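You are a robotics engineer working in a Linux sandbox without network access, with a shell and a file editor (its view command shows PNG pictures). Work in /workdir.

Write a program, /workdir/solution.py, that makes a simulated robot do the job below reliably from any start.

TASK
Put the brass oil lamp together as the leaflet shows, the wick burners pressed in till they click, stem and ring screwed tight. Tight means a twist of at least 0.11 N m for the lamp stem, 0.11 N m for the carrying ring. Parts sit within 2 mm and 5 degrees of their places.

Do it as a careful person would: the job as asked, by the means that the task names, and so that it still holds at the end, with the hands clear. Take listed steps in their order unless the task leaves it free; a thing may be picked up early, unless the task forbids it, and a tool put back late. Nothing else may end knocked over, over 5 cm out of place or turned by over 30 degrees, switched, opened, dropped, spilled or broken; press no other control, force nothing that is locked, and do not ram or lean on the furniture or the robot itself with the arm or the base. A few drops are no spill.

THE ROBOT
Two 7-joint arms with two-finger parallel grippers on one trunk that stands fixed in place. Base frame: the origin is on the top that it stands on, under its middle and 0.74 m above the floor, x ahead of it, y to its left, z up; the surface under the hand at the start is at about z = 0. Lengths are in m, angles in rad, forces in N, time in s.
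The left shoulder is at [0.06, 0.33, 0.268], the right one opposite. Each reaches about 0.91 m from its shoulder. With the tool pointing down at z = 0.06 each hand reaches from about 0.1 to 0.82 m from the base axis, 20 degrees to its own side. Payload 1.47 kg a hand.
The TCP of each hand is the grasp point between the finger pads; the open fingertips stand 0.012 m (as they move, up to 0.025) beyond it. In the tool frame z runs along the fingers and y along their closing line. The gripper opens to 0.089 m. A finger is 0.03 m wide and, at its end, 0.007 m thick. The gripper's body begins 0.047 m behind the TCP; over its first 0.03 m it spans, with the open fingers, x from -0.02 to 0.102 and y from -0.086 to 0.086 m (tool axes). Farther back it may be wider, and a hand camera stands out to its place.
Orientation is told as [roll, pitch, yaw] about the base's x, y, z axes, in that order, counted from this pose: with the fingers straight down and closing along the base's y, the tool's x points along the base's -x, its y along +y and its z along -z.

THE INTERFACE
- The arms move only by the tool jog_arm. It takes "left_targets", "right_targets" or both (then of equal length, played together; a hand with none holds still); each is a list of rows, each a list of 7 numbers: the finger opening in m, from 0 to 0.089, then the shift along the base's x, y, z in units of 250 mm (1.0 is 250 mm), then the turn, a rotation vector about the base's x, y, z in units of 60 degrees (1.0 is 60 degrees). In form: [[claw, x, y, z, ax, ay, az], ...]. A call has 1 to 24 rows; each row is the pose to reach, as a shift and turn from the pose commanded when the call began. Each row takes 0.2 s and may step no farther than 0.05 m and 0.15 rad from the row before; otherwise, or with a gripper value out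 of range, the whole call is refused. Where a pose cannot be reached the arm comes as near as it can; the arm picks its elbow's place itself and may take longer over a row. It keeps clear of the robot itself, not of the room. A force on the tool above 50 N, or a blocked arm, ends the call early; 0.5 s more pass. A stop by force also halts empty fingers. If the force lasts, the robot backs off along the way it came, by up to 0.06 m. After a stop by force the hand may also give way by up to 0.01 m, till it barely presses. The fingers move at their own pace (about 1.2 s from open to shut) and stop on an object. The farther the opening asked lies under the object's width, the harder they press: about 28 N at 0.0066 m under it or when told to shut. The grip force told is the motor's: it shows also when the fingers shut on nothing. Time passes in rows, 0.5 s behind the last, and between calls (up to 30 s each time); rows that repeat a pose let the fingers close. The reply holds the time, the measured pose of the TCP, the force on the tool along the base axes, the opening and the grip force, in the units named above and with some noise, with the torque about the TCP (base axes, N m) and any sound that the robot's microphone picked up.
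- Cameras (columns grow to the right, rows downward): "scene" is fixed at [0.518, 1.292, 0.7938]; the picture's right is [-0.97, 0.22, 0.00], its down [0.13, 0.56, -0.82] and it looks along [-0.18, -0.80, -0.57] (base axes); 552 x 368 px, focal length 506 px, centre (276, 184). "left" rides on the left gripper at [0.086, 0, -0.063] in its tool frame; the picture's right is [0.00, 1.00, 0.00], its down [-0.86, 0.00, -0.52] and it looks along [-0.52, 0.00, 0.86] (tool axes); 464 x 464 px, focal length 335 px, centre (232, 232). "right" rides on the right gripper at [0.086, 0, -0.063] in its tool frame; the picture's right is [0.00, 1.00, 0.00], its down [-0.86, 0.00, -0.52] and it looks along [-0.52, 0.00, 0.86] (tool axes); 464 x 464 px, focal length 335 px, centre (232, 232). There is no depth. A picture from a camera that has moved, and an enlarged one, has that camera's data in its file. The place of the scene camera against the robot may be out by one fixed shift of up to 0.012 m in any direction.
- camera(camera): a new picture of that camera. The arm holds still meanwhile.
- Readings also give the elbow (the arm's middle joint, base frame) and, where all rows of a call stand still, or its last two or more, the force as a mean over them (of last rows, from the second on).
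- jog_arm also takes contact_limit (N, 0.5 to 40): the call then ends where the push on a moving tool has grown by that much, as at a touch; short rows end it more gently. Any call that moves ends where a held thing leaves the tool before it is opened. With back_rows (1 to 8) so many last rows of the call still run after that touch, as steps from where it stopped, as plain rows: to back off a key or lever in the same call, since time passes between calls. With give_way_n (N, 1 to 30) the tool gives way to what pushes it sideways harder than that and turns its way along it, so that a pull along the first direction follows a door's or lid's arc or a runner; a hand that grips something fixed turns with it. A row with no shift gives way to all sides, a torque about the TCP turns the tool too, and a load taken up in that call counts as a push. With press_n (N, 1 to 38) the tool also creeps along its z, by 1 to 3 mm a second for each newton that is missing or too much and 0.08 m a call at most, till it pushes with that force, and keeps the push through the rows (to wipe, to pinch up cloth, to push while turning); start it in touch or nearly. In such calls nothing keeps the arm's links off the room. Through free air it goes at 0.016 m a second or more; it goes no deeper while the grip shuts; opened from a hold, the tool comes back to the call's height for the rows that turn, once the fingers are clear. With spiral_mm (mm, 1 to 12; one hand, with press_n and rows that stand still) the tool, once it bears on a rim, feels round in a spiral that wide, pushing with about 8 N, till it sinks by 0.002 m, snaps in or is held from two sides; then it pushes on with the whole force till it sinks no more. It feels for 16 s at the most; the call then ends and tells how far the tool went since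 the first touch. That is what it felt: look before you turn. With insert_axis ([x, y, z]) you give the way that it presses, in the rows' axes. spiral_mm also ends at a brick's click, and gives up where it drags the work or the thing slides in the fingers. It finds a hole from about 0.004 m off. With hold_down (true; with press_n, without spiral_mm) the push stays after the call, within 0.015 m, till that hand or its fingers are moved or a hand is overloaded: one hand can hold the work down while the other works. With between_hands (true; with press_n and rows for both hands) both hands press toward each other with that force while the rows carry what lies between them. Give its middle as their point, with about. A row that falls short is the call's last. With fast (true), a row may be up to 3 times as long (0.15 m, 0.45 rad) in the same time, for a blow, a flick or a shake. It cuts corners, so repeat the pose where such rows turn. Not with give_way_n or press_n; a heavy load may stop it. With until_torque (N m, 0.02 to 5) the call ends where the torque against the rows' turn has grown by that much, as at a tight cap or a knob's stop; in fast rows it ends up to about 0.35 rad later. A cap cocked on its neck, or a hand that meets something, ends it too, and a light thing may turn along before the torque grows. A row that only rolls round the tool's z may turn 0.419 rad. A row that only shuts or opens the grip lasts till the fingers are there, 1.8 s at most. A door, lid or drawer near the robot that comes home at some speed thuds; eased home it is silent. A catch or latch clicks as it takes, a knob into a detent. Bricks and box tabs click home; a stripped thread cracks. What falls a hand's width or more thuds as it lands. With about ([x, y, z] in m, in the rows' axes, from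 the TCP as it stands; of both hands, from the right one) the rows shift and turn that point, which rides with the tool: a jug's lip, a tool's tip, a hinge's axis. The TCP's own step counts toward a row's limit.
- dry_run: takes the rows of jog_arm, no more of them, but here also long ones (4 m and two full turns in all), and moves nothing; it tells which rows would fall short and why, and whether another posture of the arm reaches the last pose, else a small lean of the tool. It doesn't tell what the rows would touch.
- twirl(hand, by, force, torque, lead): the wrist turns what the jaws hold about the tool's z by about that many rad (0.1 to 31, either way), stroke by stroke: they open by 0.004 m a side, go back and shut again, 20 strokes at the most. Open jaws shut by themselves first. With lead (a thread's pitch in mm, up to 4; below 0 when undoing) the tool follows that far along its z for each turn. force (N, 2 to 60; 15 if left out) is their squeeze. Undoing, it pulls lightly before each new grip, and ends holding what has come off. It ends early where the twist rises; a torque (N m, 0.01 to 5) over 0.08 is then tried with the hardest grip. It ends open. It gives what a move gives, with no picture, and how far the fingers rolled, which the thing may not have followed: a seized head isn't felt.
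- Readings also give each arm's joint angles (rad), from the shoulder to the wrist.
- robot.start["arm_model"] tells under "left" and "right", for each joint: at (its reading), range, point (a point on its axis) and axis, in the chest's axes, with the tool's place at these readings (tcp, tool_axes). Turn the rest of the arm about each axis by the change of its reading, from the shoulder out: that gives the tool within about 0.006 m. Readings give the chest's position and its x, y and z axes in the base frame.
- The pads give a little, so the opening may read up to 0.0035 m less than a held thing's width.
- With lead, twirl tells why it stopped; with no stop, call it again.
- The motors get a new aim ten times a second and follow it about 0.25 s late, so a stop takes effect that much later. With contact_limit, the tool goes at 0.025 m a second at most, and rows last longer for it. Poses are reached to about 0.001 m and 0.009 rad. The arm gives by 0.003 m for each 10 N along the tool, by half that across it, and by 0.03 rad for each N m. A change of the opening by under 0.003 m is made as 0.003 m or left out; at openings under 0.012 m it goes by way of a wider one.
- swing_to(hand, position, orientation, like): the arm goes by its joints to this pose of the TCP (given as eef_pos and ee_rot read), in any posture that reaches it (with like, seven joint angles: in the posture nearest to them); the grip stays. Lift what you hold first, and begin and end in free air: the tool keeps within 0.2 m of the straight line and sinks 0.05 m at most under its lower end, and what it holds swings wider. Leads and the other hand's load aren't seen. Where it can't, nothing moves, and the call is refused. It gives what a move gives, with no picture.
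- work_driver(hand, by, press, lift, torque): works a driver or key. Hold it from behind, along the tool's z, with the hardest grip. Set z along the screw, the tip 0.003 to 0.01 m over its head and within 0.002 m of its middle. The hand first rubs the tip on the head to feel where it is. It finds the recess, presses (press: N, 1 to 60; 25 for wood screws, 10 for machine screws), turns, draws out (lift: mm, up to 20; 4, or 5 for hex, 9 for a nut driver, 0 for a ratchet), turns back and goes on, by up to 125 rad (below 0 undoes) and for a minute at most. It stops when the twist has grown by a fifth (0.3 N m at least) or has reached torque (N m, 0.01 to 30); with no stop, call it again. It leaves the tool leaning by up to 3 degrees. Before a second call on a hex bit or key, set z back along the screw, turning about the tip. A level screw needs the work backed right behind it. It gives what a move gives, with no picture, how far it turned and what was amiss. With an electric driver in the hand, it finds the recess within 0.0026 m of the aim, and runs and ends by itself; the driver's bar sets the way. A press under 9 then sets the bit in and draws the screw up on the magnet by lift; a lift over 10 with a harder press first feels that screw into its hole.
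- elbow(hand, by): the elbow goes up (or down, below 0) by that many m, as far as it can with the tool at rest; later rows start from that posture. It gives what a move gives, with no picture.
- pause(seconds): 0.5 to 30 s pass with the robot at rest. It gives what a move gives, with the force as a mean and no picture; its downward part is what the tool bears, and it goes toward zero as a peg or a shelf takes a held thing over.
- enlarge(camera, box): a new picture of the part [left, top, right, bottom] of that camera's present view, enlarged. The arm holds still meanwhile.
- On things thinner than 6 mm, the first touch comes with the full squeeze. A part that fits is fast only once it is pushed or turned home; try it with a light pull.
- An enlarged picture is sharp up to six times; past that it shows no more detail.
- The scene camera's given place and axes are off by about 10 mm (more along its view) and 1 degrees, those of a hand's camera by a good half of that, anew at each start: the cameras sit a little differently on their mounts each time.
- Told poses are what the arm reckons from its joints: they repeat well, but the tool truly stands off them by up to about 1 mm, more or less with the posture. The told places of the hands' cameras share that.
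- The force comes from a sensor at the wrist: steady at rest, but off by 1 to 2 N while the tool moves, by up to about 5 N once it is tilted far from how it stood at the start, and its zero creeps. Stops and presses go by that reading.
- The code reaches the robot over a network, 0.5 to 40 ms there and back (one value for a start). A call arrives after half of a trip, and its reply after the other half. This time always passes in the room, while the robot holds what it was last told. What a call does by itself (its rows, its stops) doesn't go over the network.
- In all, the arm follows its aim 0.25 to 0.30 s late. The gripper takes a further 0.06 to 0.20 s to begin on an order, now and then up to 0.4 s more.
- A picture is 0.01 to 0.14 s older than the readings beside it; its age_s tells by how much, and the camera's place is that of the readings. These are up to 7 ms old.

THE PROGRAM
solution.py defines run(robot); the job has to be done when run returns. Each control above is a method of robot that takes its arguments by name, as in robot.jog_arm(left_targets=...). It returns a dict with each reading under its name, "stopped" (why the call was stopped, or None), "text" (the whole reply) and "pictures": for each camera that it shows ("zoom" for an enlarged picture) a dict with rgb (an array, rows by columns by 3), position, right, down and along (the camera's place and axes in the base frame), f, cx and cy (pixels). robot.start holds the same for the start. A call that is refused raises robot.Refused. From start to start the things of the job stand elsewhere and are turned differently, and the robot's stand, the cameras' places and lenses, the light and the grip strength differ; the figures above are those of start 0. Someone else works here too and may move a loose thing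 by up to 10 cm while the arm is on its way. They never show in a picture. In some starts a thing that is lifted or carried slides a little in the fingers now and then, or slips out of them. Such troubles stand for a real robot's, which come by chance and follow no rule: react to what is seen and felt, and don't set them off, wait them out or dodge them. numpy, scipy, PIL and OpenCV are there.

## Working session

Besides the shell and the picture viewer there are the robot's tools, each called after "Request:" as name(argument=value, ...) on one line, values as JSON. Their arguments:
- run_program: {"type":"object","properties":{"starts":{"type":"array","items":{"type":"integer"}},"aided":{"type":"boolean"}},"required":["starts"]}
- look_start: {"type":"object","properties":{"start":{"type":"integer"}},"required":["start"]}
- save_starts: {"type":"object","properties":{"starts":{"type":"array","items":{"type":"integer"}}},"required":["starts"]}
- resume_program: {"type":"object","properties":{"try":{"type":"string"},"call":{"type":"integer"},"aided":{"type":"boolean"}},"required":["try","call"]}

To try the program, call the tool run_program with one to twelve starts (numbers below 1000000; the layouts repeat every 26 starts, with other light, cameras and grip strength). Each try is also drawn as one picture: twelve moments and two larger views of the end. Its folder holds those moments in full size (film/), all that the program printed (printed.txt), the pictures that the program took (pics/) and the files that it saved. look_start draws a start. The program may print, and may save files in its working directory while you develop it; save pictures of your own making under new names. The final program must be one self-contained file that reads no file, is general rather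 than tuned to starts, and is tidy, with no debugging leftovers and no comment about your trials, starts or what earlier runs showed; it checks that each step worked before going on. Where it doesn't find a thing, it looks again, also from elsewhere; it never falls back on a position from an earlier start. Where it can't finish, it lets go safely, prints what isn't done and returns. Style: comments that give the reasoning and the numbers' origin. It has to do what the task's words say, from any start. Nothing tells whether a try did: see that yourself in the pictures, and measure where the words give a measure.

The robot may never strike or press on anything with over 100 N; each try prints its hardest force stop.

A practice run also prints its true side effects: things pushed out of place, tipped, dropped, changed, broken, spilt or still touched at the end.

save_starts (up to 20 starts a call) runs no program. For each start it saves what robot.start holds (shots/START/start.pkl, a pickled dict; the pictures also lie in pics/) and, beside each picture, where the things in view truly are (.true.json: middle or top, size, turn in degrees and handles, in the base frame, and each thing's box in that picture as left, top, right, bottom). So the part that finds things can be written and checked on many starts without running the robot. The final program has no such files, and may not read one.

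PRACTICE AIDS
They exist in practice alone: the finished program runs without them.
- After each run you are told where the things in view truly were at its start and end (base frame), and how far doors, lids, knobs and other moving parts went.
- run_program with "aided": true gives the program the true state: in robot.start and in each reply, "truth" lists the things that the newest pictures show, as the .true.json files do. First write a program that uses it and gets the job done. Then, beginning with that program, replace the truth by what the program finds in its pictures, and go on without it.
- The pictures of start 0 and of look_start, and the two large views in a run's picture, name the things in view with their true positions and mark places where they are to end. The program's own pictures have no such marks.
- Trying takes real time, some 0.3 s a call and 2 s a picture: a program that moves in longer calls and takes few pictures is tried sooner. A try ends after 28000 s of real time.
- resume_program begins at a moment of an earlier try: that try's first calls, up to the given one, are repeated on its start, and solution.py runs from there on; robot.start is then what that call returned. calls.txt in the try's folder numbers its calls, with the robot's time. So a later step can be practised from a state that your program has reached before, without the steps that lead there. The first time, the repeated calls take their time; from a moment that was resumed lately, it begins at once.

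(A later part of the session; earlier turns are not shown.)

View /tmp/m0.png

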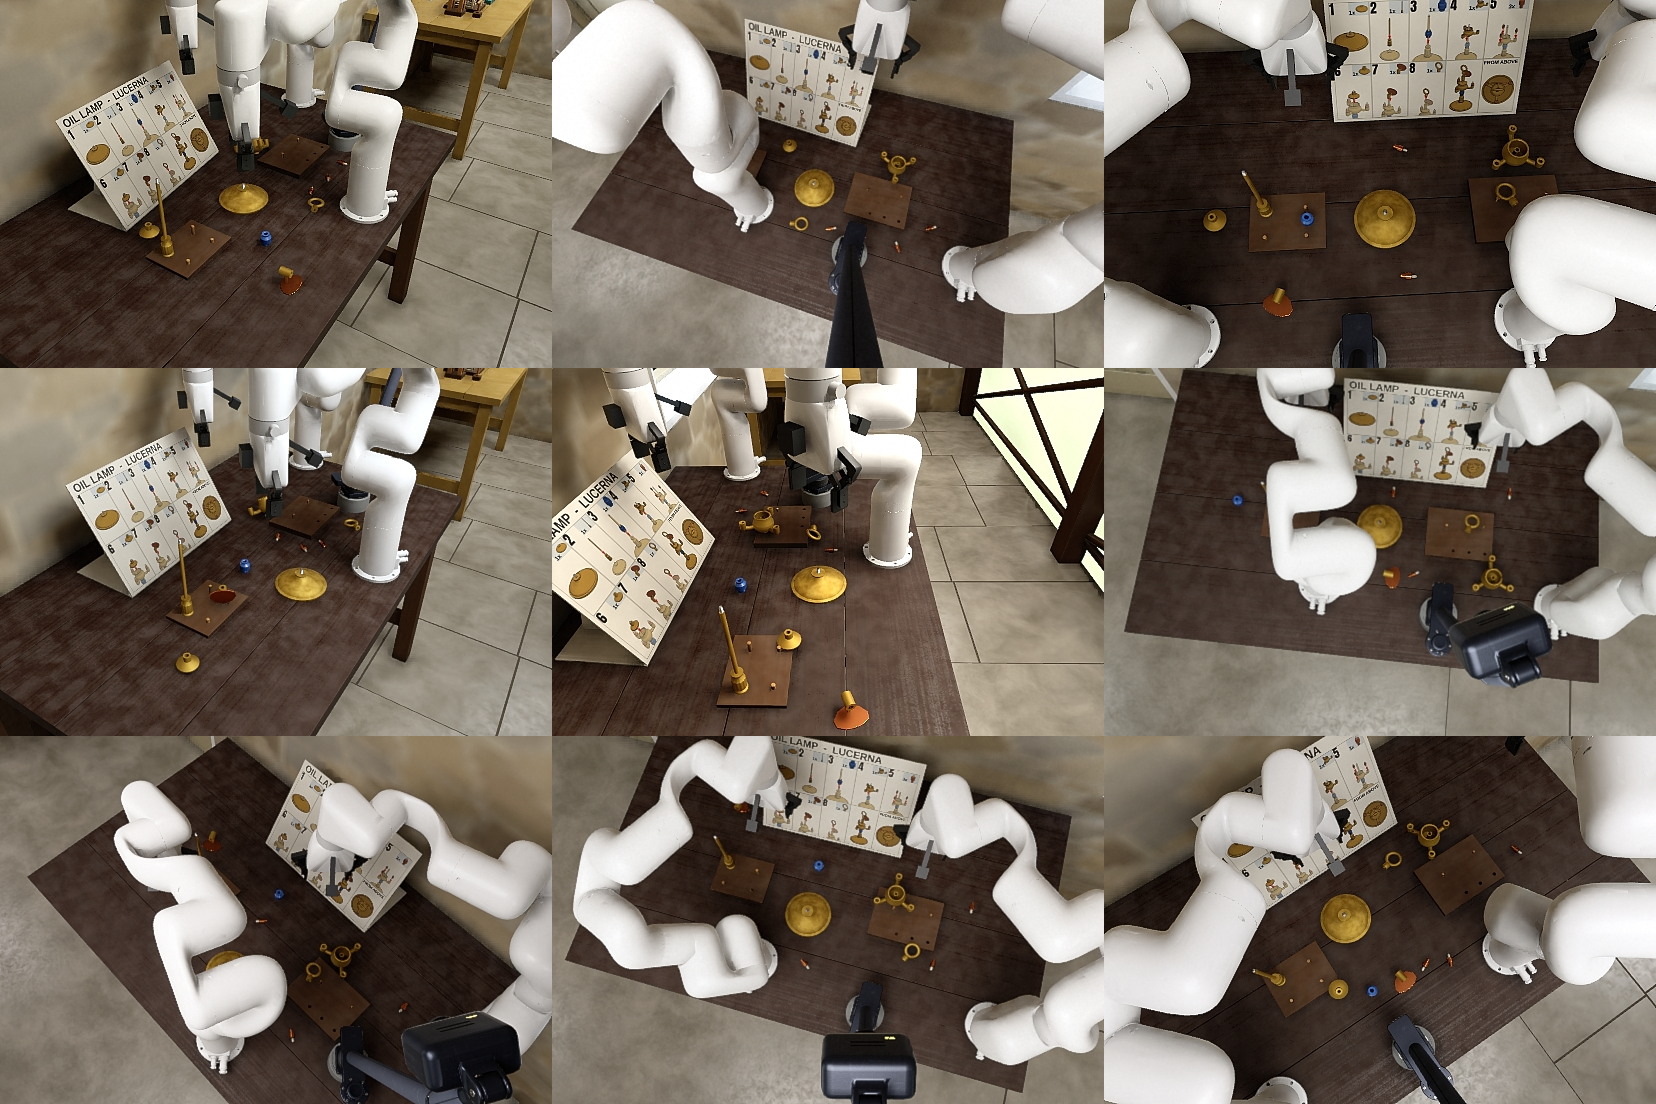

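View /tmp/m1.png

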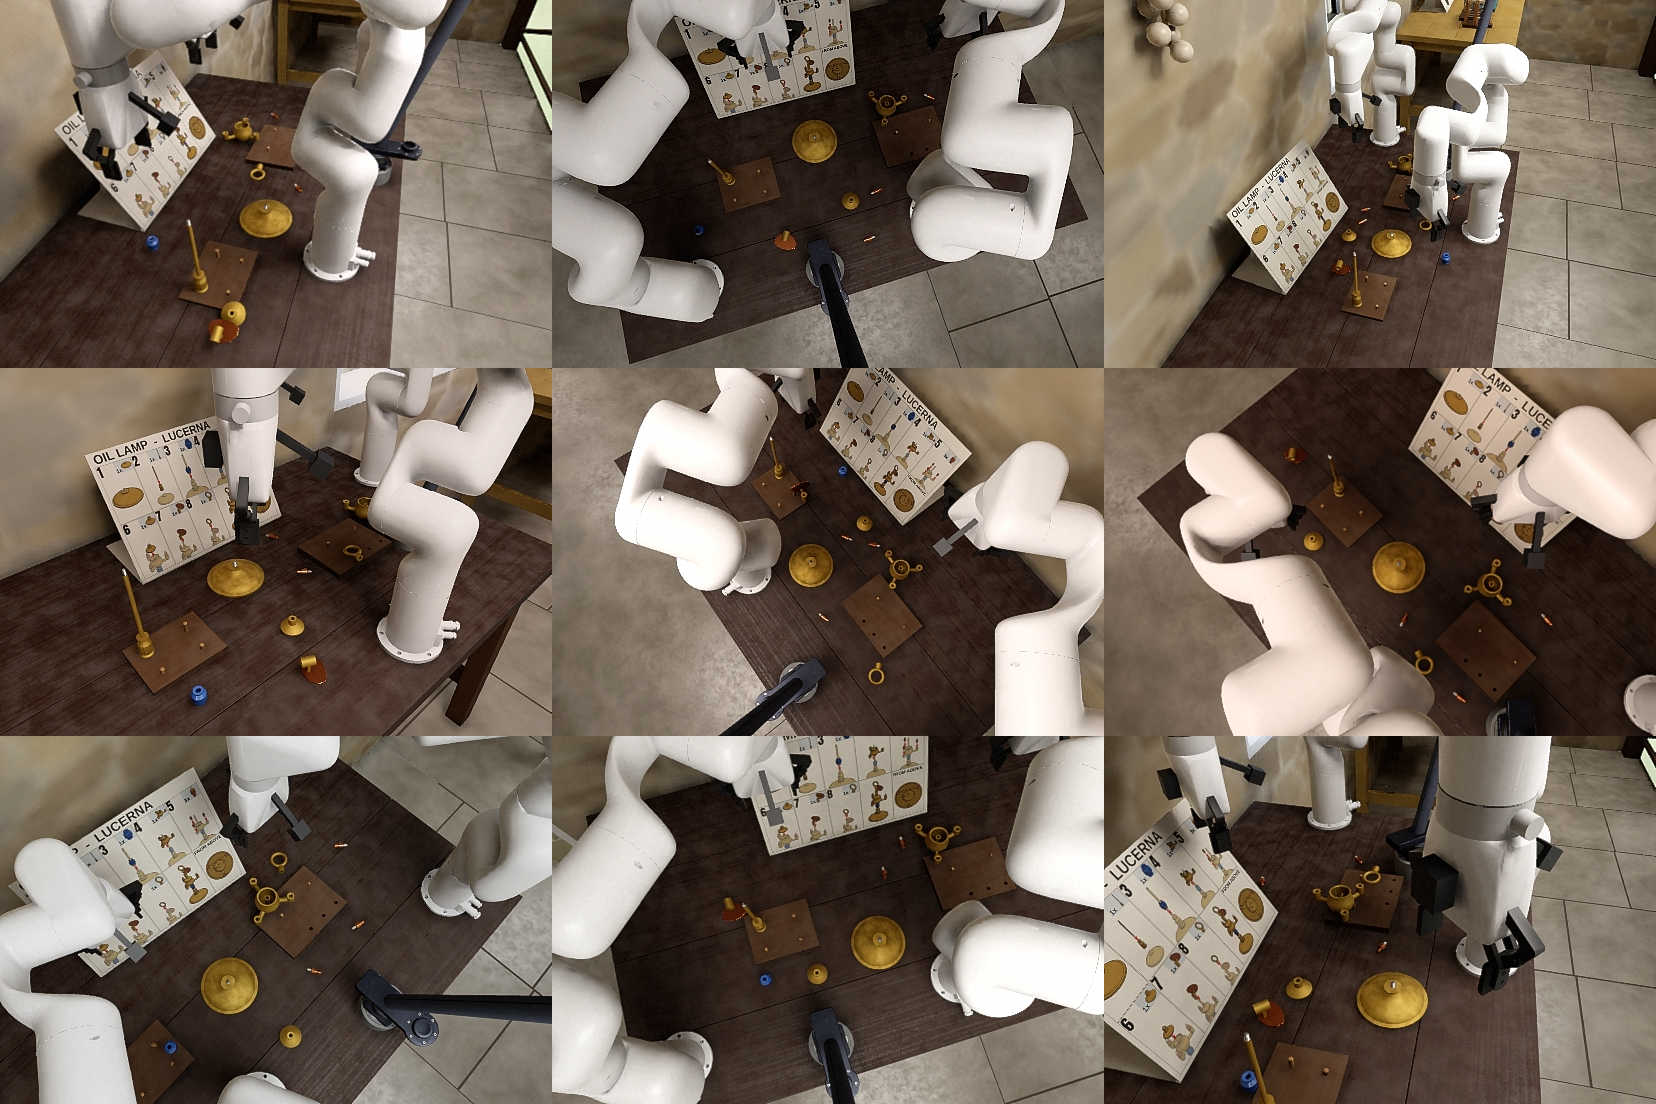

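View /tmp/m2.png

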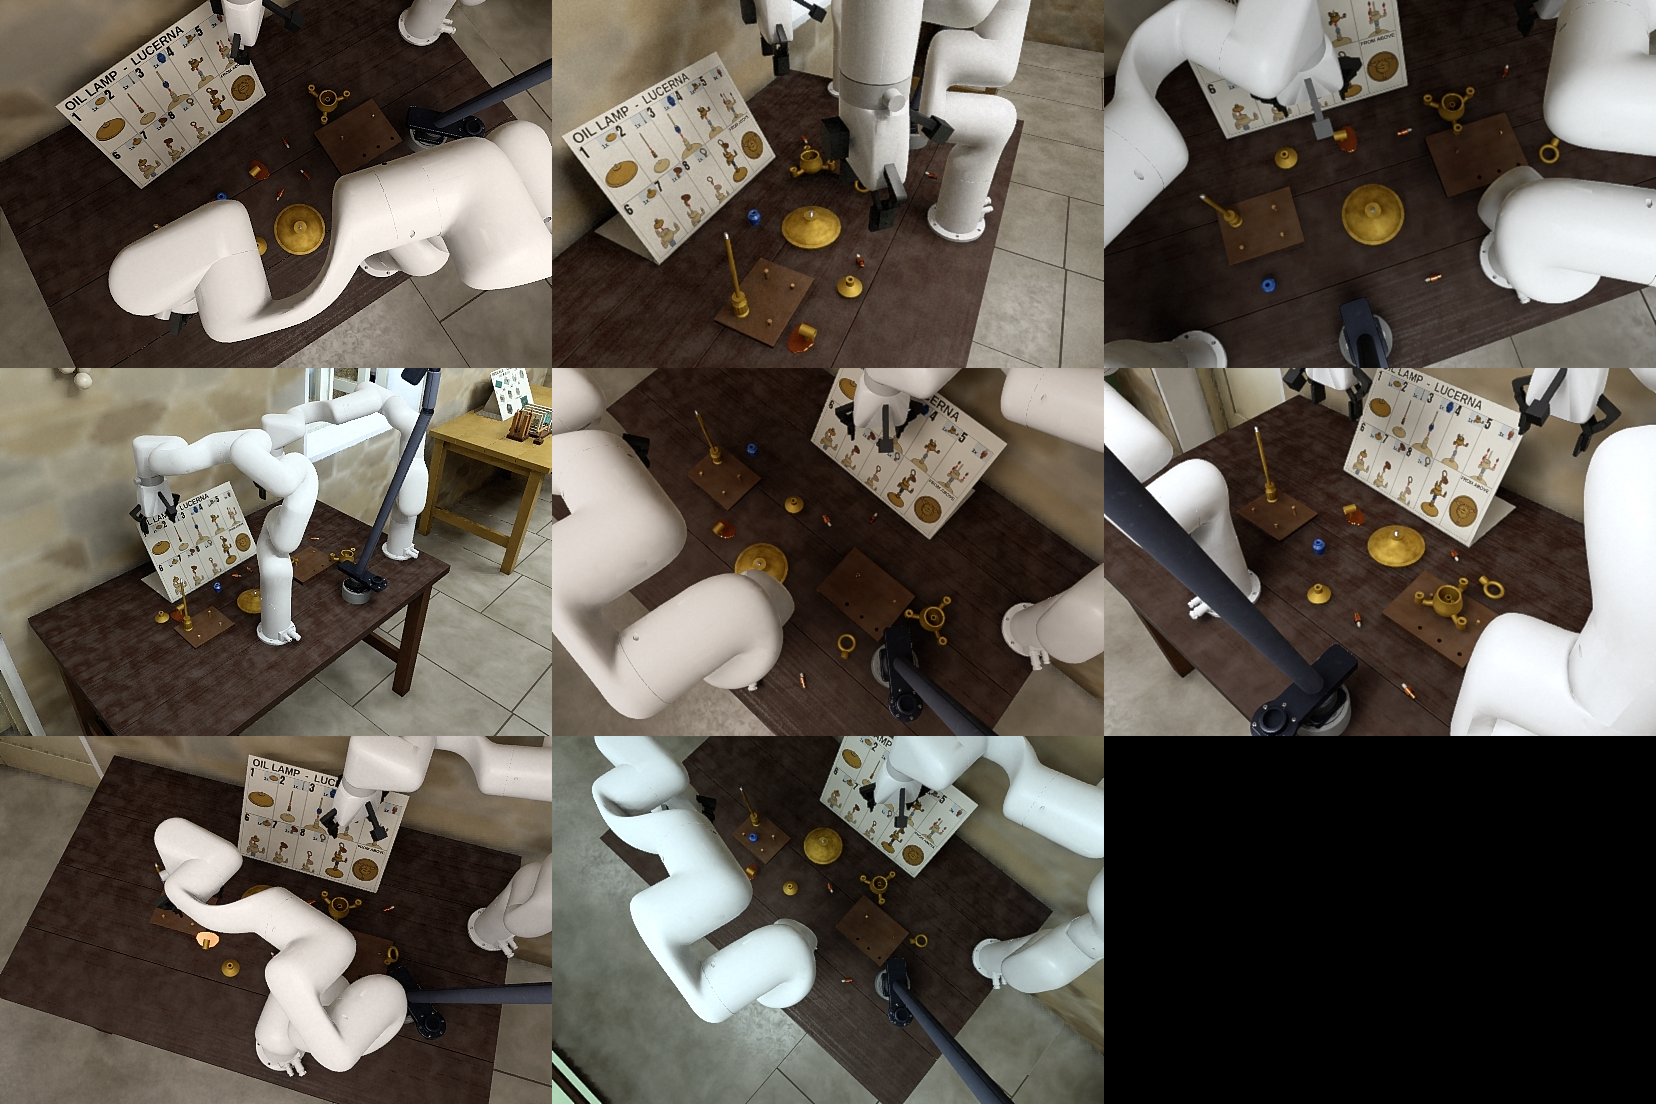

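```bash
cd /workdir; cat > solution.py <<'E'
import numpy as np
from PIL import Image
def run(robot):
    print(robot.start.get('truth'))
    print([m for m in dir(robot) if not m.startswith('_')])
    for b in [[235,0,335,70],[300,5,400,85],[340,25,440,105],[230,55,330,135],[290,70,390,150],[320,100,420,180]]:
        r=robot.enlarge(camera='scene',box=b)
        print(r.keys(), {k:v['rgb'].shape for k,v in r['pictures'].items()})
    print(r['text'])
E
```

```text
(no output)
```

Request:
run_program(starts=[23], aided=true)

```text
start 23: the program ran to its end; ended at 0 s after 6 calls; force stops 0; side effects: none; picture: runs/003_start23/film.png
truly, at the start (base frame, m): lamp foot middle [0.386, 0.149, 0.026], turned 76.0 degrees; glazed bead middle [0.263, 0.272, 0.016], turned -81.0 degrees; oil font middle [0.316, -0.045, 0.041], turned 91.0 degrees; font lid middle [0.174, 0.182, 0.015], turned -72.0 degrees; light shield middle [0.399, 0.289, 0.02], turned -117.0 degrees; lamp stem middle [0.31, 0.485, 0.113], turned -90.0 degrees; wick burner middle [0.178, 0.078, 0.007], turned 55.0 degrees; wick burner middle [0.444, 0.029, 0.007], turned 58.0 degrees; wick burner middle [0.124, -0.091, 0.007], turned -102.0 degrees; carrying ring middle [0.417, -0.082, 0.006], turned -13.0 degrees; leaflet middle [0.601, 0.223, 0.133], turned -94.0 degrees
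truly, at the end (base frame, m): lamp foot middle [0.386, 0.149, 0.026], turned 76.0 degrees; glazed bead middle [0.263, 0.272, 0.016], turned -81.0 degrees; oil font middle [0.316, -0.045, 0.041], turned 91.0 degrees; font lid middle [0.174, 0.182, 0.015], turned -72.0 degrees; light shield middle [0.399, 0.289, 0.02], turned -117.0 degrees; lamp stem middle [0.31, 0.485, 0.113], turned -90.0 degrees; wick burner middle [0.178, 0.078, 0.007], turned 55.0 degrees; wick burner middle [0.444, 0.029, 0.007], turned 58.0 degrees; wick burner middle [0.124, -0.091, 0.007], turned -102.0 degrees; carrying ring middle [0.417, -0.082, 0.006], turned -13.0 degrees; leaflet middle [0.601, 0.223, 0.133], turned -94.0 degrees
[{'name': 'lamp foot', 'centre': [0.386, 0.149, 0.026], 'size': [0.13, 0.13, 0.052], 'yaw': 76.0, 'tilt': 0, 'foot_top_z': [0.0, 0.052]}, {'name': 'glazed bead', 'centre': [0.263, 0.272, 0.016], 'size': [0.026, 0.026, 0.032], 'yaw': -81.0, 'tilt': 0, 'foot_top_z': [0.0, 0.032]}, {'name': 'oil font', 'centre': [0.316, -0.045, 0.041], 'size': [0.112, 0.099, 0.05], 'yaw': 91.0, 'tilt': 0, 'foot_top_z': [0.016, 0.066]}, {'name': 'font lid', 'centre': [0.174, 0.182, 0.015], 'size': [0.048, 0.048, 0.03], 'yaw': -72.0, 'tilt': 0, 'foot_top_z': [0.0, 0.03]}, {'name': 'light shield', 'centre': [0.399, 0.289, 0.02], 'size': [0.062, 0.041, 0.047], 'yaw': -117.0, 'tilt': 90, 'foot_top_z': [0.0, 0.041]}, {'name': 'lamp stem', 'centre': [0.31, 0.485, 0.113], 'size': [0.027, 0.027, 0.206], 'yaw': -90.0, 'tilt': 0, 'foot_top_z': [0.01, 0.216]}, {'name': 'wick burner', 'centre': [0.178, 0.078, 0.007], 'size': [0.014, 0.014, 0.033], 'yaw': 55.0, 'tilt': 90, 'foot_top_z': [0.0, 0.014]}, {'name': 'wick burner', 'centre': [0.444, 0.029, 0.007], 'size': [0.014, 0.014, 0.033], 'yaw':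 58.0, 'tilt': 90, 'foot_top_z': [0.0, 0.014]}, {'name': 'wick burner', 'centre': [0.124, -0.091, 0.007], 'size': [0.014, 0.014, 0.033], 'yaw': -102.0, 'tilt': 90, 'foot_top_z': [0.0, 0.014]}, {'name': 'carrying ring', 'centre': [0.417, -0.082, 0.006], 'size': [0.046, 0.016, 0.059], 'yaw': -13.0, 'tilt': 95, 'foot_top_z': [-0.004, 0.017]}, {'name': 'leaflet', 'centre': [0.601, 0.223, 0.133], 'size': [0.42, 0.193, 0.265], 'yaw': -94.0, 'tilt': 0, 'foot_top_z': [0.0, 0.265]}]
['Refused', 'start']
dict_keys(['stopped', 'text', '5.26 times; it has an f, cx and cy of its own', 'truth', 'pictures']) {'zoom': (368, 552, 3)}
dict_keys(['stopped', 'text', '4.60 times; it has an f, cx and cy of its own', 'truth', 'pictures']) {'zoom': (368, 552, 3)}
dict_keys(['stopped', 'text', '4.60 times; it has an f, cx and cy of its own', 'truth', 'pictures']) {'zoom': (368, 552, 3)}
dict_keys(['stopped', 'text', '4.60 times; it has an f, cx and cy of its own', 'truth', 'pictures']) {'zoom': (368, 552, 3)}
dict_keys(['stopped', 'text', '4.60 times; it has an f, cx and cy of its own', 'truth', 'pictures']) {'zoom': (368, 552, 3)}
dict_keys(['stopped', 'text', '4.60 times; it has an f, cx and cy of its own', 'truth', 'pictures']) {'zoom': (368, 552, 3)}
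4.60 times; it has an f, cx and cy of its own
```

```bash
cd /workdir; ls -R runs | head -50; cat > montage.py <<'E'
import sys
from PIL import Image, ImageDraw
def montage(files,out,cols=3,scale=1.0):
    ims=[Image.open(f).convert('RGB') if isinstance(f,str) else Image.fromarray(f) for f in files]
    w=int(max(i.width for i in ims)*scale);h=int(max(i.height for i in ims)*scale)
    cols=min(cols,len(ims))
    M=Image.new('RGB',(w*cols,h*((len(ims)+cols-1)//cols)))
    for k,i in enumerate(ims):
        i=i.resize((int(i.width*scale),int(i.height*scale)),Image.LANCZOS)
        if isinstance(files[k],str): ImageDraw.Draw(i).text((2,2),files[k].split('/')[-1][:-4],fill=(0,255,0))
        M.paste(i,(w*(k%cols),h*(k//cols)))
    M.save(out)
if __name__=='__main__':
    montage(sys.argv[3:],'/tmp/m.png',int(sys.argv[1]),float(sys.argv[2]))
E
python3 montage.py 3 1 runs/003_start23/pics/*zoom*.png
```

```text
runs:
003_start23

runs/003_start23:
calls.txt
film
film.png
pics
printed.txt
solution.py

runs/003_start23/film:
00_0s.png
01_0s.png
02_0s.png
03_0s.png
04_0s.png
05_0s.png
06_0s.png
07_0s.png
08_0s.png
09_0s.png
10_0s.png
11_0s.png

runs/003_start23/pics:
000_left.json
000_left.png
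000_right.json
000_right.png
000_scene.json
000_scene.png
001_zoom.json
001_zoom.png
002_zoom.json
002_zoom.png
003_zoom.json
003_zoom.png
004_zoom.json
004_zoom.png
005_zoom.json
005_zoom.png
006_zoom.json
006_zoom.png
```

View /tmp/m.png

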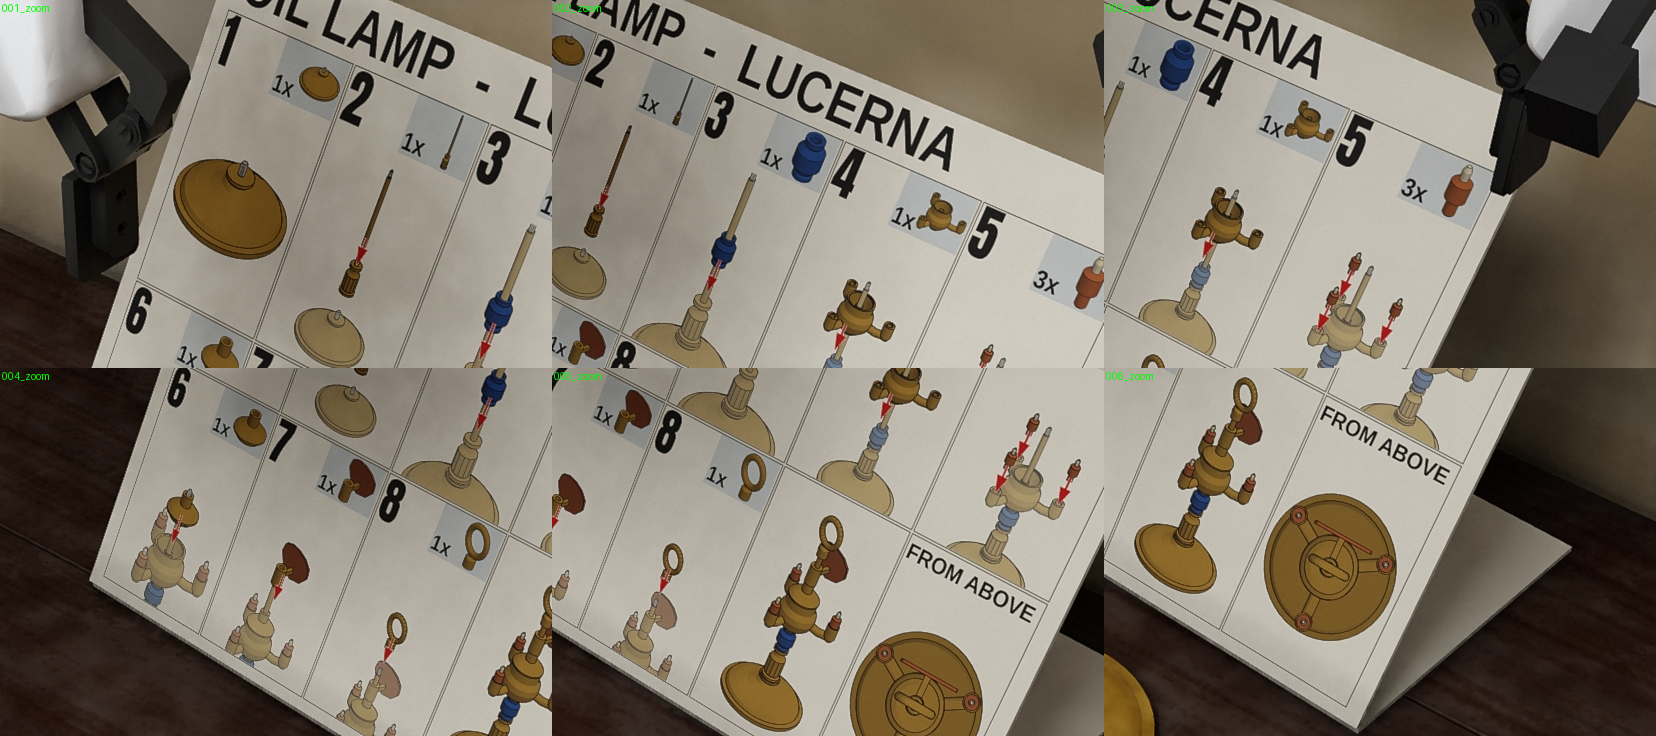

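```bash
cd /workdir; cat > solution.py <<'E'
import numpy as np, time, pickle
from scipy.spatial.transform import Rotation as Rot
R0=np.diag([-1.,1,-1])
def rpy(R): return Rot.from_matrix(R@R0.T).as_euler('xyz').tolist()
def proj(p,X):
    d=np.array(X)-p['position']
    return p['cx']+p['f']*(d@p['right'])/(d@p['along']),p['cy']+p['f']*(d@p['down'])/(d@p['along']),d@p['along']
def run(robot):
    T=robot.start['truth']
    def zoom(cam,p,X,size):
        u,v,z=proj(p,X); h=max(size/2*p['f']/z,39 if cam!='scene' else 31)
        try:
            return robot.enlarge(camera=cam,box=[u-h,v-h,u+h,v+h])['pictures']['zoom']['rgb'].shape
        except robot.Refused as e: print('ref',e)
    p=robot.start['pictures']['scene']
    for t in T[:-1]:
        zoom('scene',p,t['centre'],max(t['size'])*1.1)
    t0=time.time()
    r=robot.jog_arm(left_targets=[[0.089,0,0,0.1,0,0,0],[0.089,0,0,0.2,0,0,0]])
    print(time.time()-t0,r['text'],r.keys(),type(r['pictures']),r['pictures'].keys())
    t0=time.time()
    r=robot.dry_run(left_targets=[[0.089,-1.4,-1,-1.2,0,0,0]])
    print(time.time()-t0,r['text'],r.keys())
    r=robot.dry_run(left_targets=[[0.089,-.4,-.4,-.2,0,0,0]])
    print(r['text'],r.keys())
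    t0=time.time()
    r=robot.swing_to(hand='right',position=[0.35,-0.2,0.1],orientation=rpy(Rot.from_euler('z',90,degrees=True).as_matrix()@Rot.from_euler('y',-30,degrees=True).as_matrix()@R0))
    print(time.time()-t0,r['text'],r.keys())
    t0=time.time()
    r=robot.camera(camera='right')
    print(time.time()-t0,r['text'],r.keys())
    p=r['pictures']['right']
    print({k:v for k,v in p.items() if k!='rgb'})
    for t in T[:-1]:
        zoom('right',p,t['centre'],max(t['size'])*1.2)
    robot.camera(camera='scene')['pictures']['scene']['rgb']
E
```

```text
(no output)
```

Request:
run_program(starts=[23], aided=true)

```text
start 23: the program ran to its end; ended at 6 s after 26 calls; force stops 0; side effects: none; picture: runs/004_start23/film.png
truly, at the start (base frame, m): lamp foot middle [0.386, 0.149, 0.026], turned 76.0 degrees; glazed bead middle [0.263, 0.272, 0.016], turned -81.0 degrees; oil font middle [0.316, -0.045, 0.041], turned 91.0 degrees; font lid middle [0.174, 0.182, 0.015], turned -72.0 degrees; light shield middle [0.399, 0.289, 0.02], turned -117.0 degrees; lamp stem middle [0.31, 0.485, 0.113], turned -90.0 degrees; wick burner middle [0.178, 0.078, 0.007], turned 55.0 degrees; wick burner middle [0.444, 0.029, 0.007], turned 58.0 degrees; wick burner middle [0.124, -0.091, 0.007], turned -102.0 degrees; carrying ring middle [0.417, -0.082, 0.006], turned -13.0 degrees; leaflet middle [0.601, 0.223, 0.133], turned -94.0 degrees
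truly, at the end (base frame, m): lamp foot middle [0.386, 0.149, 0.026], turned 76.0 degrees; glazed bead middle [0.263, 0.272, 0.016], turned -81.0 degrees; oil font middle [0.316, -0.045, 0.041], turned 91.0 degrees; font lid middle [0.174, 0.182, 0.015], turned -72.0 degrees; light shield middle [0.399, 0.289, 0.02], turned -117.0 degrees; lamp stem middle [0.31, 0.485, 0.113], turned -90.0 degrees; wick burner middle [0.178, 0.078, 0.007], turned 55.0 degrees; wick burner middle [0.444, 0.029, 0.007], turned 58.0 degrees; wick burner middle [0.124, -0.091, 0.007], turned -102.0 degrees; carrying ring middle [0.417, -0.082, 0.006], turned -13.0 degrees; leaflet middle [0.601, 0.223, 0.133], turned -94.0 degrees
e tool's z of: [1.571, -6.283]
chest position: [-0.0001, -0.0, 0.2681]
chest axes: [[1.0, 0.0, 0.0], [0.0, 1.0, 0.0], [0.0, 0.0, 1.0]] dict_keys(['stopped', 'text', 'clock', 'left_eef_pos', 'left_ee_rot', 'left_ft_force', 'left_moment', 'left_grip_width', 'left_finger_force', 'left_joint angles', 'left_elbow', 'right_eef_pos', 'right_ee_rot', 'right_ft_force', 'right_moment', 'right_grip_width', 'right_finger_force', 'right_joint angles', 'right_elbow', "left joints allow a turn about the tool's z of", 'chest position', 'chest axes', 'truth', 'pictures']) <class 'dict'> dict_keys([])
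0.2828085422515869 left hand would fall short: row 1 (row 1: the arm would meet the robot's body; short by 0.049 m and 0.0 rad; no clear posture reaches the last pose from here) dict_keys(['stopped', 'text', 'left hand would fall short', 'truth', 'pictures'])
every row is in reach dict_keys(['stopped', 'text', 'every row is in reach', 'truth', 'pictures'])
2.6944284439086914 clock: 5.9
left_eef_pos: [0.3653, 0.2835, 0.3658]
left_ee_rot: [-0.002, 0.0, -0.002]
left_ft_force: [-0.1, -0.1, 0.2]
left_moment: [0.0, -0.01, 0.0]
left_grip_width: 0.0888
left_finger_force: 0.1
left_joint angles: [1.386, -0.904, -0.702, 2.114, -0.543, 1.768, -2.354]
left_elbow: [0.056, 0.538, 0.4811]
right_eef_pos: [0.3505, -0.2003, 0.1]
right_ee_rot: [0.0, -0.524, 1.571]
right_ft_force: [-0.3, -0.5, 0.0]
right_moment: [0.06, -0.04, -0.04]
right_grip_width: 0.0888
right_finger_force: 0.0
right_joint angles: [-0.157, -0.314, 0.326, 2.801, 0.939, 0.798, 0.997]
right_elbow: [0.02, -0.3069, 0.5618]
chest position: [-0.0001, -0.0, 0.2681]
chest axes: [[1.0, 0.0, 0.0], [0.0, 1.0, 0.0], [0.0, 0.0, 1.0]] dict_keys(['stopped', 'text', 'clock', 'left_eef_pos', 'left_ee_rot', 'left_ft_force', 'left_moment', 'left_grip_width', 'left_finger_force', 'left_joint angles', 'left_elbow', 'right_eef_pos', 'right_ee_rot', 'right_ft_force', 'right_moment', 'right_grip_width', 'right_finger_force', 'right_joint angles', 'right_elbow', 'chest position', 'chest axes', 'truth', 'pictures'])
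0.7089829444885254 taken dict_keys(['stopped', 'text', 'taken', 'truth', 'pictures'])
{'position': array([ 0.3513, -0.306 ,  0.1109]), 'right': array([-1.e+00, -3.e-04, -2.e-04]), 'down': array([-3.000e-04,  4.820e-01,  8.762e-01]), 'along': array([-1.000e-04,  8.762e-01, -4.820e-01]), 'f': 335.3, 'cx': 232.0, 'cy': 232.0, 'age_s': 0.041}
ref 477.49870931120404 is not a number from 0 to 464
ref 512.5121762062462 is not a number from 0 to 464
```

```bash
cd /workdir; head -c 1500 runs/004_start23/printed.txt; tail -5 runs/004_start23/calls.txt; ls runs/004_start23/pics/*png | xargs -n1 basename | tr '\n' ' '; python3 montage.py 4 0.8 runs/004_start23/pics/0{0[1-9],10}_*.png
```

```text
0.5685324668884277 clock: 1.1
left_eef_pos: [0.3656, 0.2838, 0.3663]
left_ee_rot: [-0.002, 0.0, -0.002]
left_ft_force: [0.1, 0.1, 0.1]
left_moment: [-0.01, 0.01, 0.0]
left_grip_width: 0.0888
left_finger_force: 0.1
left_joint angles: [1.388, -0.906, -0.702, 2.112, -0.543, 1.768, -2.356]
left_elbow: [0.0559, 0.538, 0.4801]
right_eef_pos: [0.4927, -0.0859, 0.3344]
right_ee_rot: [0.0, 0.0, 0.0]
right_ft_force: [-0.1, -0.1, 0.0]
right_moment: [0.01, -0.01, 0.0]
right_grip_width: 0.0888
right_finger_force: 0.1
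right_joint angles: [0.206, 0.065, 0.319, 1.663, -0.021, 1.417, -2.613]
right_elbow: [0.1239, -0.3001, 0.557]
left joints allow a turn about the tool's z of: [1.571, -6.283]
chest position: [-0.0001, -0.0, 0.2681]
chest axes: [[1.0, 0.0, 0.0], [0.0, 1.0, 0.0], [0.0, 0.0, 1.0]] dict_keys(['stopped', 'text', 'clock', 'left_eef_pos', 'left_ee_rot', 'left_ft_force', 'left_moment', 'left_grip_width', 'left_finger_force', 'left_joint angles', 'left_elbow', 'right_eef_pos', 'right_ee_rot', 'right_ft_force', 'right_moment', 'right_grip_width', 'right_finger_force', 'right_joint angles', 'right_elbow', "left joints allow a turn about the tool's z of", 'chest position', 'chest axes', 'truth', 'pictures']) <class 'dict'> dict_keys([])
0.2828085422515869 left hand would fall short: row 1 (row 1: the arm would meet the robot's body; short by 0.049 m and 0.0 rad; no clear posture reaches the last pose from here) dict_keys(['stopped', 'text', 'left hand would fall short', 'truth', 'pictures20 6.0 s enlarge
21 6.0 s enlarge
22 6.0 s enlarge
23 6.1 s enlarge
24 6.1 s camera
000_left.png 000_right.png 000_scene.png 001_zoom.png 002_zoom.png 003_zoom.png 004_zoom.png 005_zoom.png 006_zoom.png 007_zoom.png 008_zoom.png 009_zoom.png 010_zoom.png 016_right.png 017_zoom.png 018_zoom.png 019_zoom.png 020_zoom.png 021_zoom.png 022_zoom.png 023_zoom.png 024_zoom.png 025_scene.png 
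```

View /tmp/m.png

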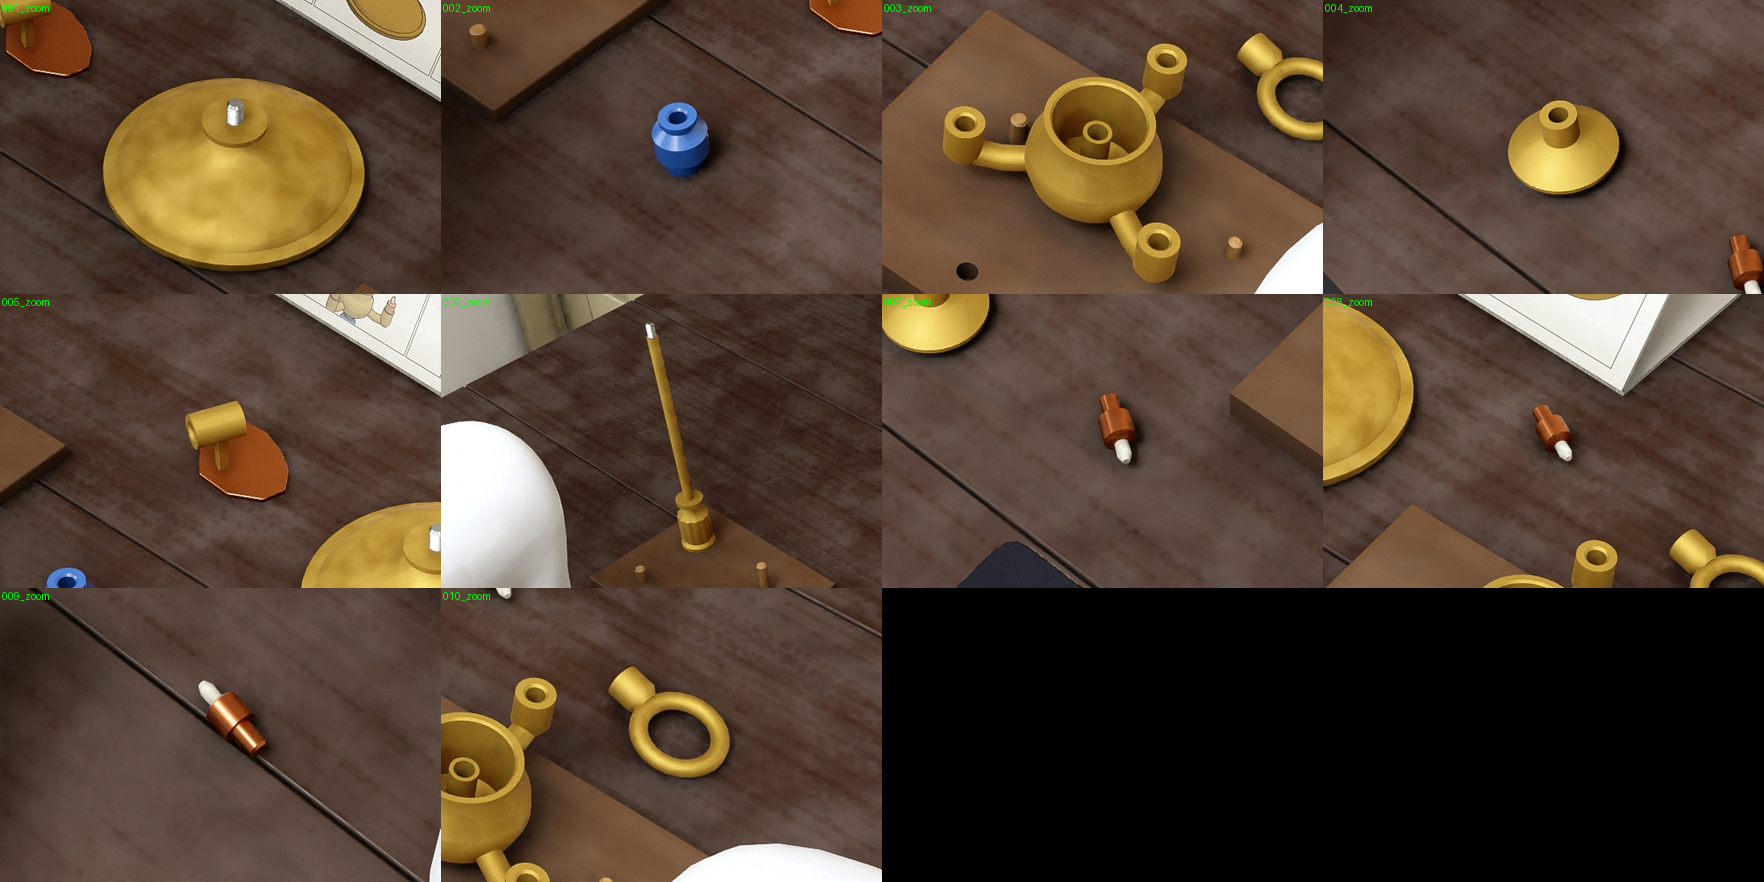

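```bash
cd /workdir; cat > solution.py <<'E'
import numpy as np, time, pickle, os
from scipy.spatial.transform import Rotation as Rot
R0=np.diag([-1.,1,-1])
def rpy(R): return Rot.from_matrix(R@R0.T).as_euler('xyz').tolist()
def ori(yaw,pitch): return Rot.from_euler('z',yaw,degrees=True).as_matrix()@Rot.from_euler('y',pitch,degrees=True).as_matrix()@R0
def proj(p,X):
    d=np.array(X)-p['position']
    return p['cx']+p['f']*(d@p['right'])/(d@p['along']),p['cy']+p['f']*(d@p['down'])/(d@p['along']),d@p['along']
def run(robot):
    print(os.getcwd(), os.path.exists('/workdir/montage.py'), os.cpu_count())
    T={}
    for t in robot.start['truth']: T.setdefault(t['name'],[]).append(t)
    out=[]
    def zoom(cam,p,X,size,tag):
        u,v,z=proj(p,X); h=max(size/2*p['f']/z,39 if cam!='scene' else 31)
        try:
            z=robot.enlarge(camera=cam,box=[max(u-h,0),max(v-h,0),min(u+h,464),min(v+h,464)])['pictures']['zoom']
            out.append((tag,z))
        except robot.Refused as e: print('ref',e)
    def swing(h,p,R):
        try: return robot.swing_to(hand=h,position=list(map(float,p)),orientation=rpy(R))
        except robot.Refused as e: print('ref',h,p,e)
    def line(h,d,w=0.089):
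        n=int(np.ceil(np.linalg.norm(d)/0.03)) or 8
        r=robot.jog_arm(**{h+'_targets':[[w]+list(np.array(d)*4*(i+1)/n)+[0,0,0] for i in range(n)]})
        if r['stopped']: print(r['stopped'])
        return r
    def side(h,t,yaw,dist,zc,pitch=-58.7):
        R=ori(yaw,pitch); X=np.array(t['centre'])
        c=X-dist*np.array([np.cos(np.radians(yaw)),np.sin(np.radians(yaw)),0]); c[2]=zc
        p=c-R@np.array([0.086,0,-0.063])
        if swing(h,p+[0,0,0.25],R) is None: return
        r=line(h,[0,0,-0.25]); print(t['name'],p,r[h+'_eef_pos'])
        pic=robot.camera(camera=h)['pictures'][h]
        out.append(('full',pic))
        if t['name']=='lamp stem':
            zoom(h,pic,X,0.23,'stem');zoom(h,pic,X+[0,0,-0.075],0.07,'stemlow');zoom(h,pic,X+[0,0,0.09],0.04,'stemtop')
        else: zoom(h,pic,X,max(t['size'])*1.3,t['name'])
        if t['name']=='lamp foot': zoom(h,pic,X+[0,0,0.015],0.04,'stud')
        line(h,[0,0,0.25])
    swing('right',[0.3,-0.4,0.4],ori(0,0))
    side('left',T['lamp stem'][0],-100,0.25,0.05)
    side('left',T['light shield'][0],-117,0.2,0.04)
    side('left',T['glazed bead'][0],-140,0.25,0.04)
    side('left',T['lamp foot'][0],-100,0.33,0.06)
    swing('left',[0.3,0.55,0.4],ori(0,0))
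    side('right',T['oil font'][0],91,0.25,0.05)
    side('right',T['oil font'][0],61,0.22,0.05)
    side('right',T['font lid'][0],90,0.2,0.04)
    side('right',T['wick burner'][0],100,0.2,0.04)
    for n,i in (('carrying ring',0),('wick burner',0),('oil font',0),('light shield',0)):
        t=T[n][i];R=ori(90,31.3);X=np.array(t['centre'])
        swing('right',X+[0,0,0.25]-R@np.array([0.086,0,-0.063]),R)
        pic=robot.camera(camera='right')['pictures']['right']
        zoom('right',pic,X,max(t['size'])*1.3,n+' top')
    # gripper seen by the other hand
    swing('right',[0.3,-0.15,0.42],ori(90,-58.7))
    for yaw in (0,90):
        swing('left',[0.3,0.2,0.35],ori(yaw,0))
        for w in (0.089,0.05,0.025,0.0):
            if yaw==0 and w in(0.05,0.025): continue
            r=line('left',[0,0,0],w)
            pic=robot.camera(camera='right')['pictures']['right']
            if w==0.089: out.append(('fullg',pic))
            zoom('right',pic,[0.3,0.2,0.42],0.26,('grip',yaw,w,r['left_eef_pos'],r['left_grip_width']))
    pickle.dump(out,open('geo.pkl','wb'))
E
```

```text
(no output)
```

Request:
run_program(starts=[23], aided=true)

```text
start 23: the program ran to its end; ended at 91 s after 78 calls; force stops 0; side effects: none; picture: runs/005_start23/film.png
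truly, at the start (base frame, m): lamp foot middle [0.386, 0.149, 0.026], turned 76.0 degrees; glazed bead middle [0.263, 0.272, 0.016], turned -81.0 degrees; oil font middle [0.316, -0.045, 0.041], turned 91.0 degrees; font lid middle [0.174, 0.182, 0.015], turned -72.0 degrees; light shield middle [0.399, 0.289, 0.02], turned -117.0 degrees; lamp stem middle [0.31, 0.485, 0.113], turned -90.0 degrees; wick burner middle [0.178, 0.078, 0.007], turned 55.0 degrees; wick burner middle [0.444, 0.029, 0.007], turned 58.0 degrees; wick burner middle [0.124, -0.091, 0.007], turned -102.0 degrees; carrying ring middle [0.417, -0.082, 0.006], turned -13.0 degrees; leaflet middle [0.601, 0.223, 0.133], turned -94.0 degrees
truly, at the end (base frame, m): lamp foot middle [0.386, 0.149, 0.026], turned 76.0 degrees; glazed bead middle [0.263, 0.272, 0.016], turned -81.0 degrees; oil font middle [0.316, -0.045, 0.041], turned 91.0 degrees; font lid middle [0.174, 0.182, 0.015], turned -72.0 degrees; light shield middle [0.399, 0.289, 0.02], turned -117.0 degrees; lamp stem middle [0.31, 0.485, 0.113], turned -90.0 degrees; wick burner middle [0.178, 0.078, 0.007], turned 55.0 degrees; wick burner middle [0.444, 0.029, 0.007], turned 58.0 degrees; wick burner middle [0.124, -0.091, 0.007], turned -102.0 degrees; carrying ring middle [0.417, -0.082, 0.006], turned -13.0 degrees; leaflet middle [0.601, 0.223, 0.133], turned -94.0 degrees
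/workdir/runs/005_start23 True 2
lamp stem [0.33630604 0.63418897 0.09075376] [0.3362, 0.6344, 0.0908]
light shield [0.4450757  0.37942865 0.08075376] [0.445, 0.3799, 0.0804]
glazed bead [0.37904842 0.36937618 0.08075376] [0.3787, 0.3693, 0.0809]
lamp foot [0.42619789 0.37697359 0.10075376] [0.426, 0.3771, 0.1002]
oil font [ 0.31864387 -0.19646738  0.09075376] [0.3187, -0.1967, 0.0907]
oil font [ 0.25710026 -0.15125794  0.09075376] [0.2568, -0.1517, 0.2015]
font lid [0.174      0.08050955 0.08075376] [0.1748, 0.0798, 0.0803]
wick burner [ 0.19562363 -0.02194858  0.08075376] [0.1958, -0.0222, 0.08]
ref right [0.178      0.11875376 0.15849045] it found no way there; nothing moved
ref 517.3504480955727 is not a number from 0 to 464
ref right [0.399      0.32975376 0.17149045] it found no way there; nothing moved
ref 597.4699119315345 is not a number from 0 to 464
```

```bash
cd /workdir; python3 -c "
import pickle
from montage import montage
o=pickle.load(open('runs/005_start23/geo.pkl','rb'))
print([(i,t,round(p['f'])) for i,(t,p) in enumerate(o)])
montage([p['rgb'] for t,p in o if t!='full' and isinstance(t,str) and t!='fullg'],'/tmp/m.png',4)
montage([p['rgb'] for t,p in o if not isinstance(t,str) or t=='fullg'],'/tmp/m2.png',4)
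"
```

```text
[(0, 'full', 335), (1, 'stem', 504), (2, 'stemlow', 1655), (3, 'stemtop', 1994), (4, 'full', 335), (5, 'light shield', 1150), (6, 'full', 335), (7, 'glazed bead', 1994), (8, 'full', 335), (9, 'lamp foot', 903), (10, 'stud', 1994), (11, 'full', 335), (12, 'oil font', 795), (13, 'full', 335), (14, 'oil font', 701), (15, 'full', 335), (16, 'font lid', 1489), (17, 'full', 335), (18, 'wick burner', 1994), (19, 'carrying ring top', 1509), (20, 'oil font top', 795), (21, 'fullg', 335), (22, ('grip', 0, 0.089, [0.3, 0.2002, 0.3501], 0.0888), 800), (23, ('grip', 0, 0.0, [0.3, 0.2002, 0.35], 0.0), 799), (24, 'fullg', 335), (25, ('grip', 90, 0.089, [0.3002, 0.2001, 0.35], 0.0883), 799), (26, ('grip', 90, 0.05, [0.3002, 0.2001, 0.3499], 0.0496), 799), (27, ('grip', 90, 0.025, [0.3002, 0.2001, 0.3499], 0.0244), 799), (28, ('grip', 90, 0.0, [0.3002, 0.2, 0.3498], 0.0), 799)]
```

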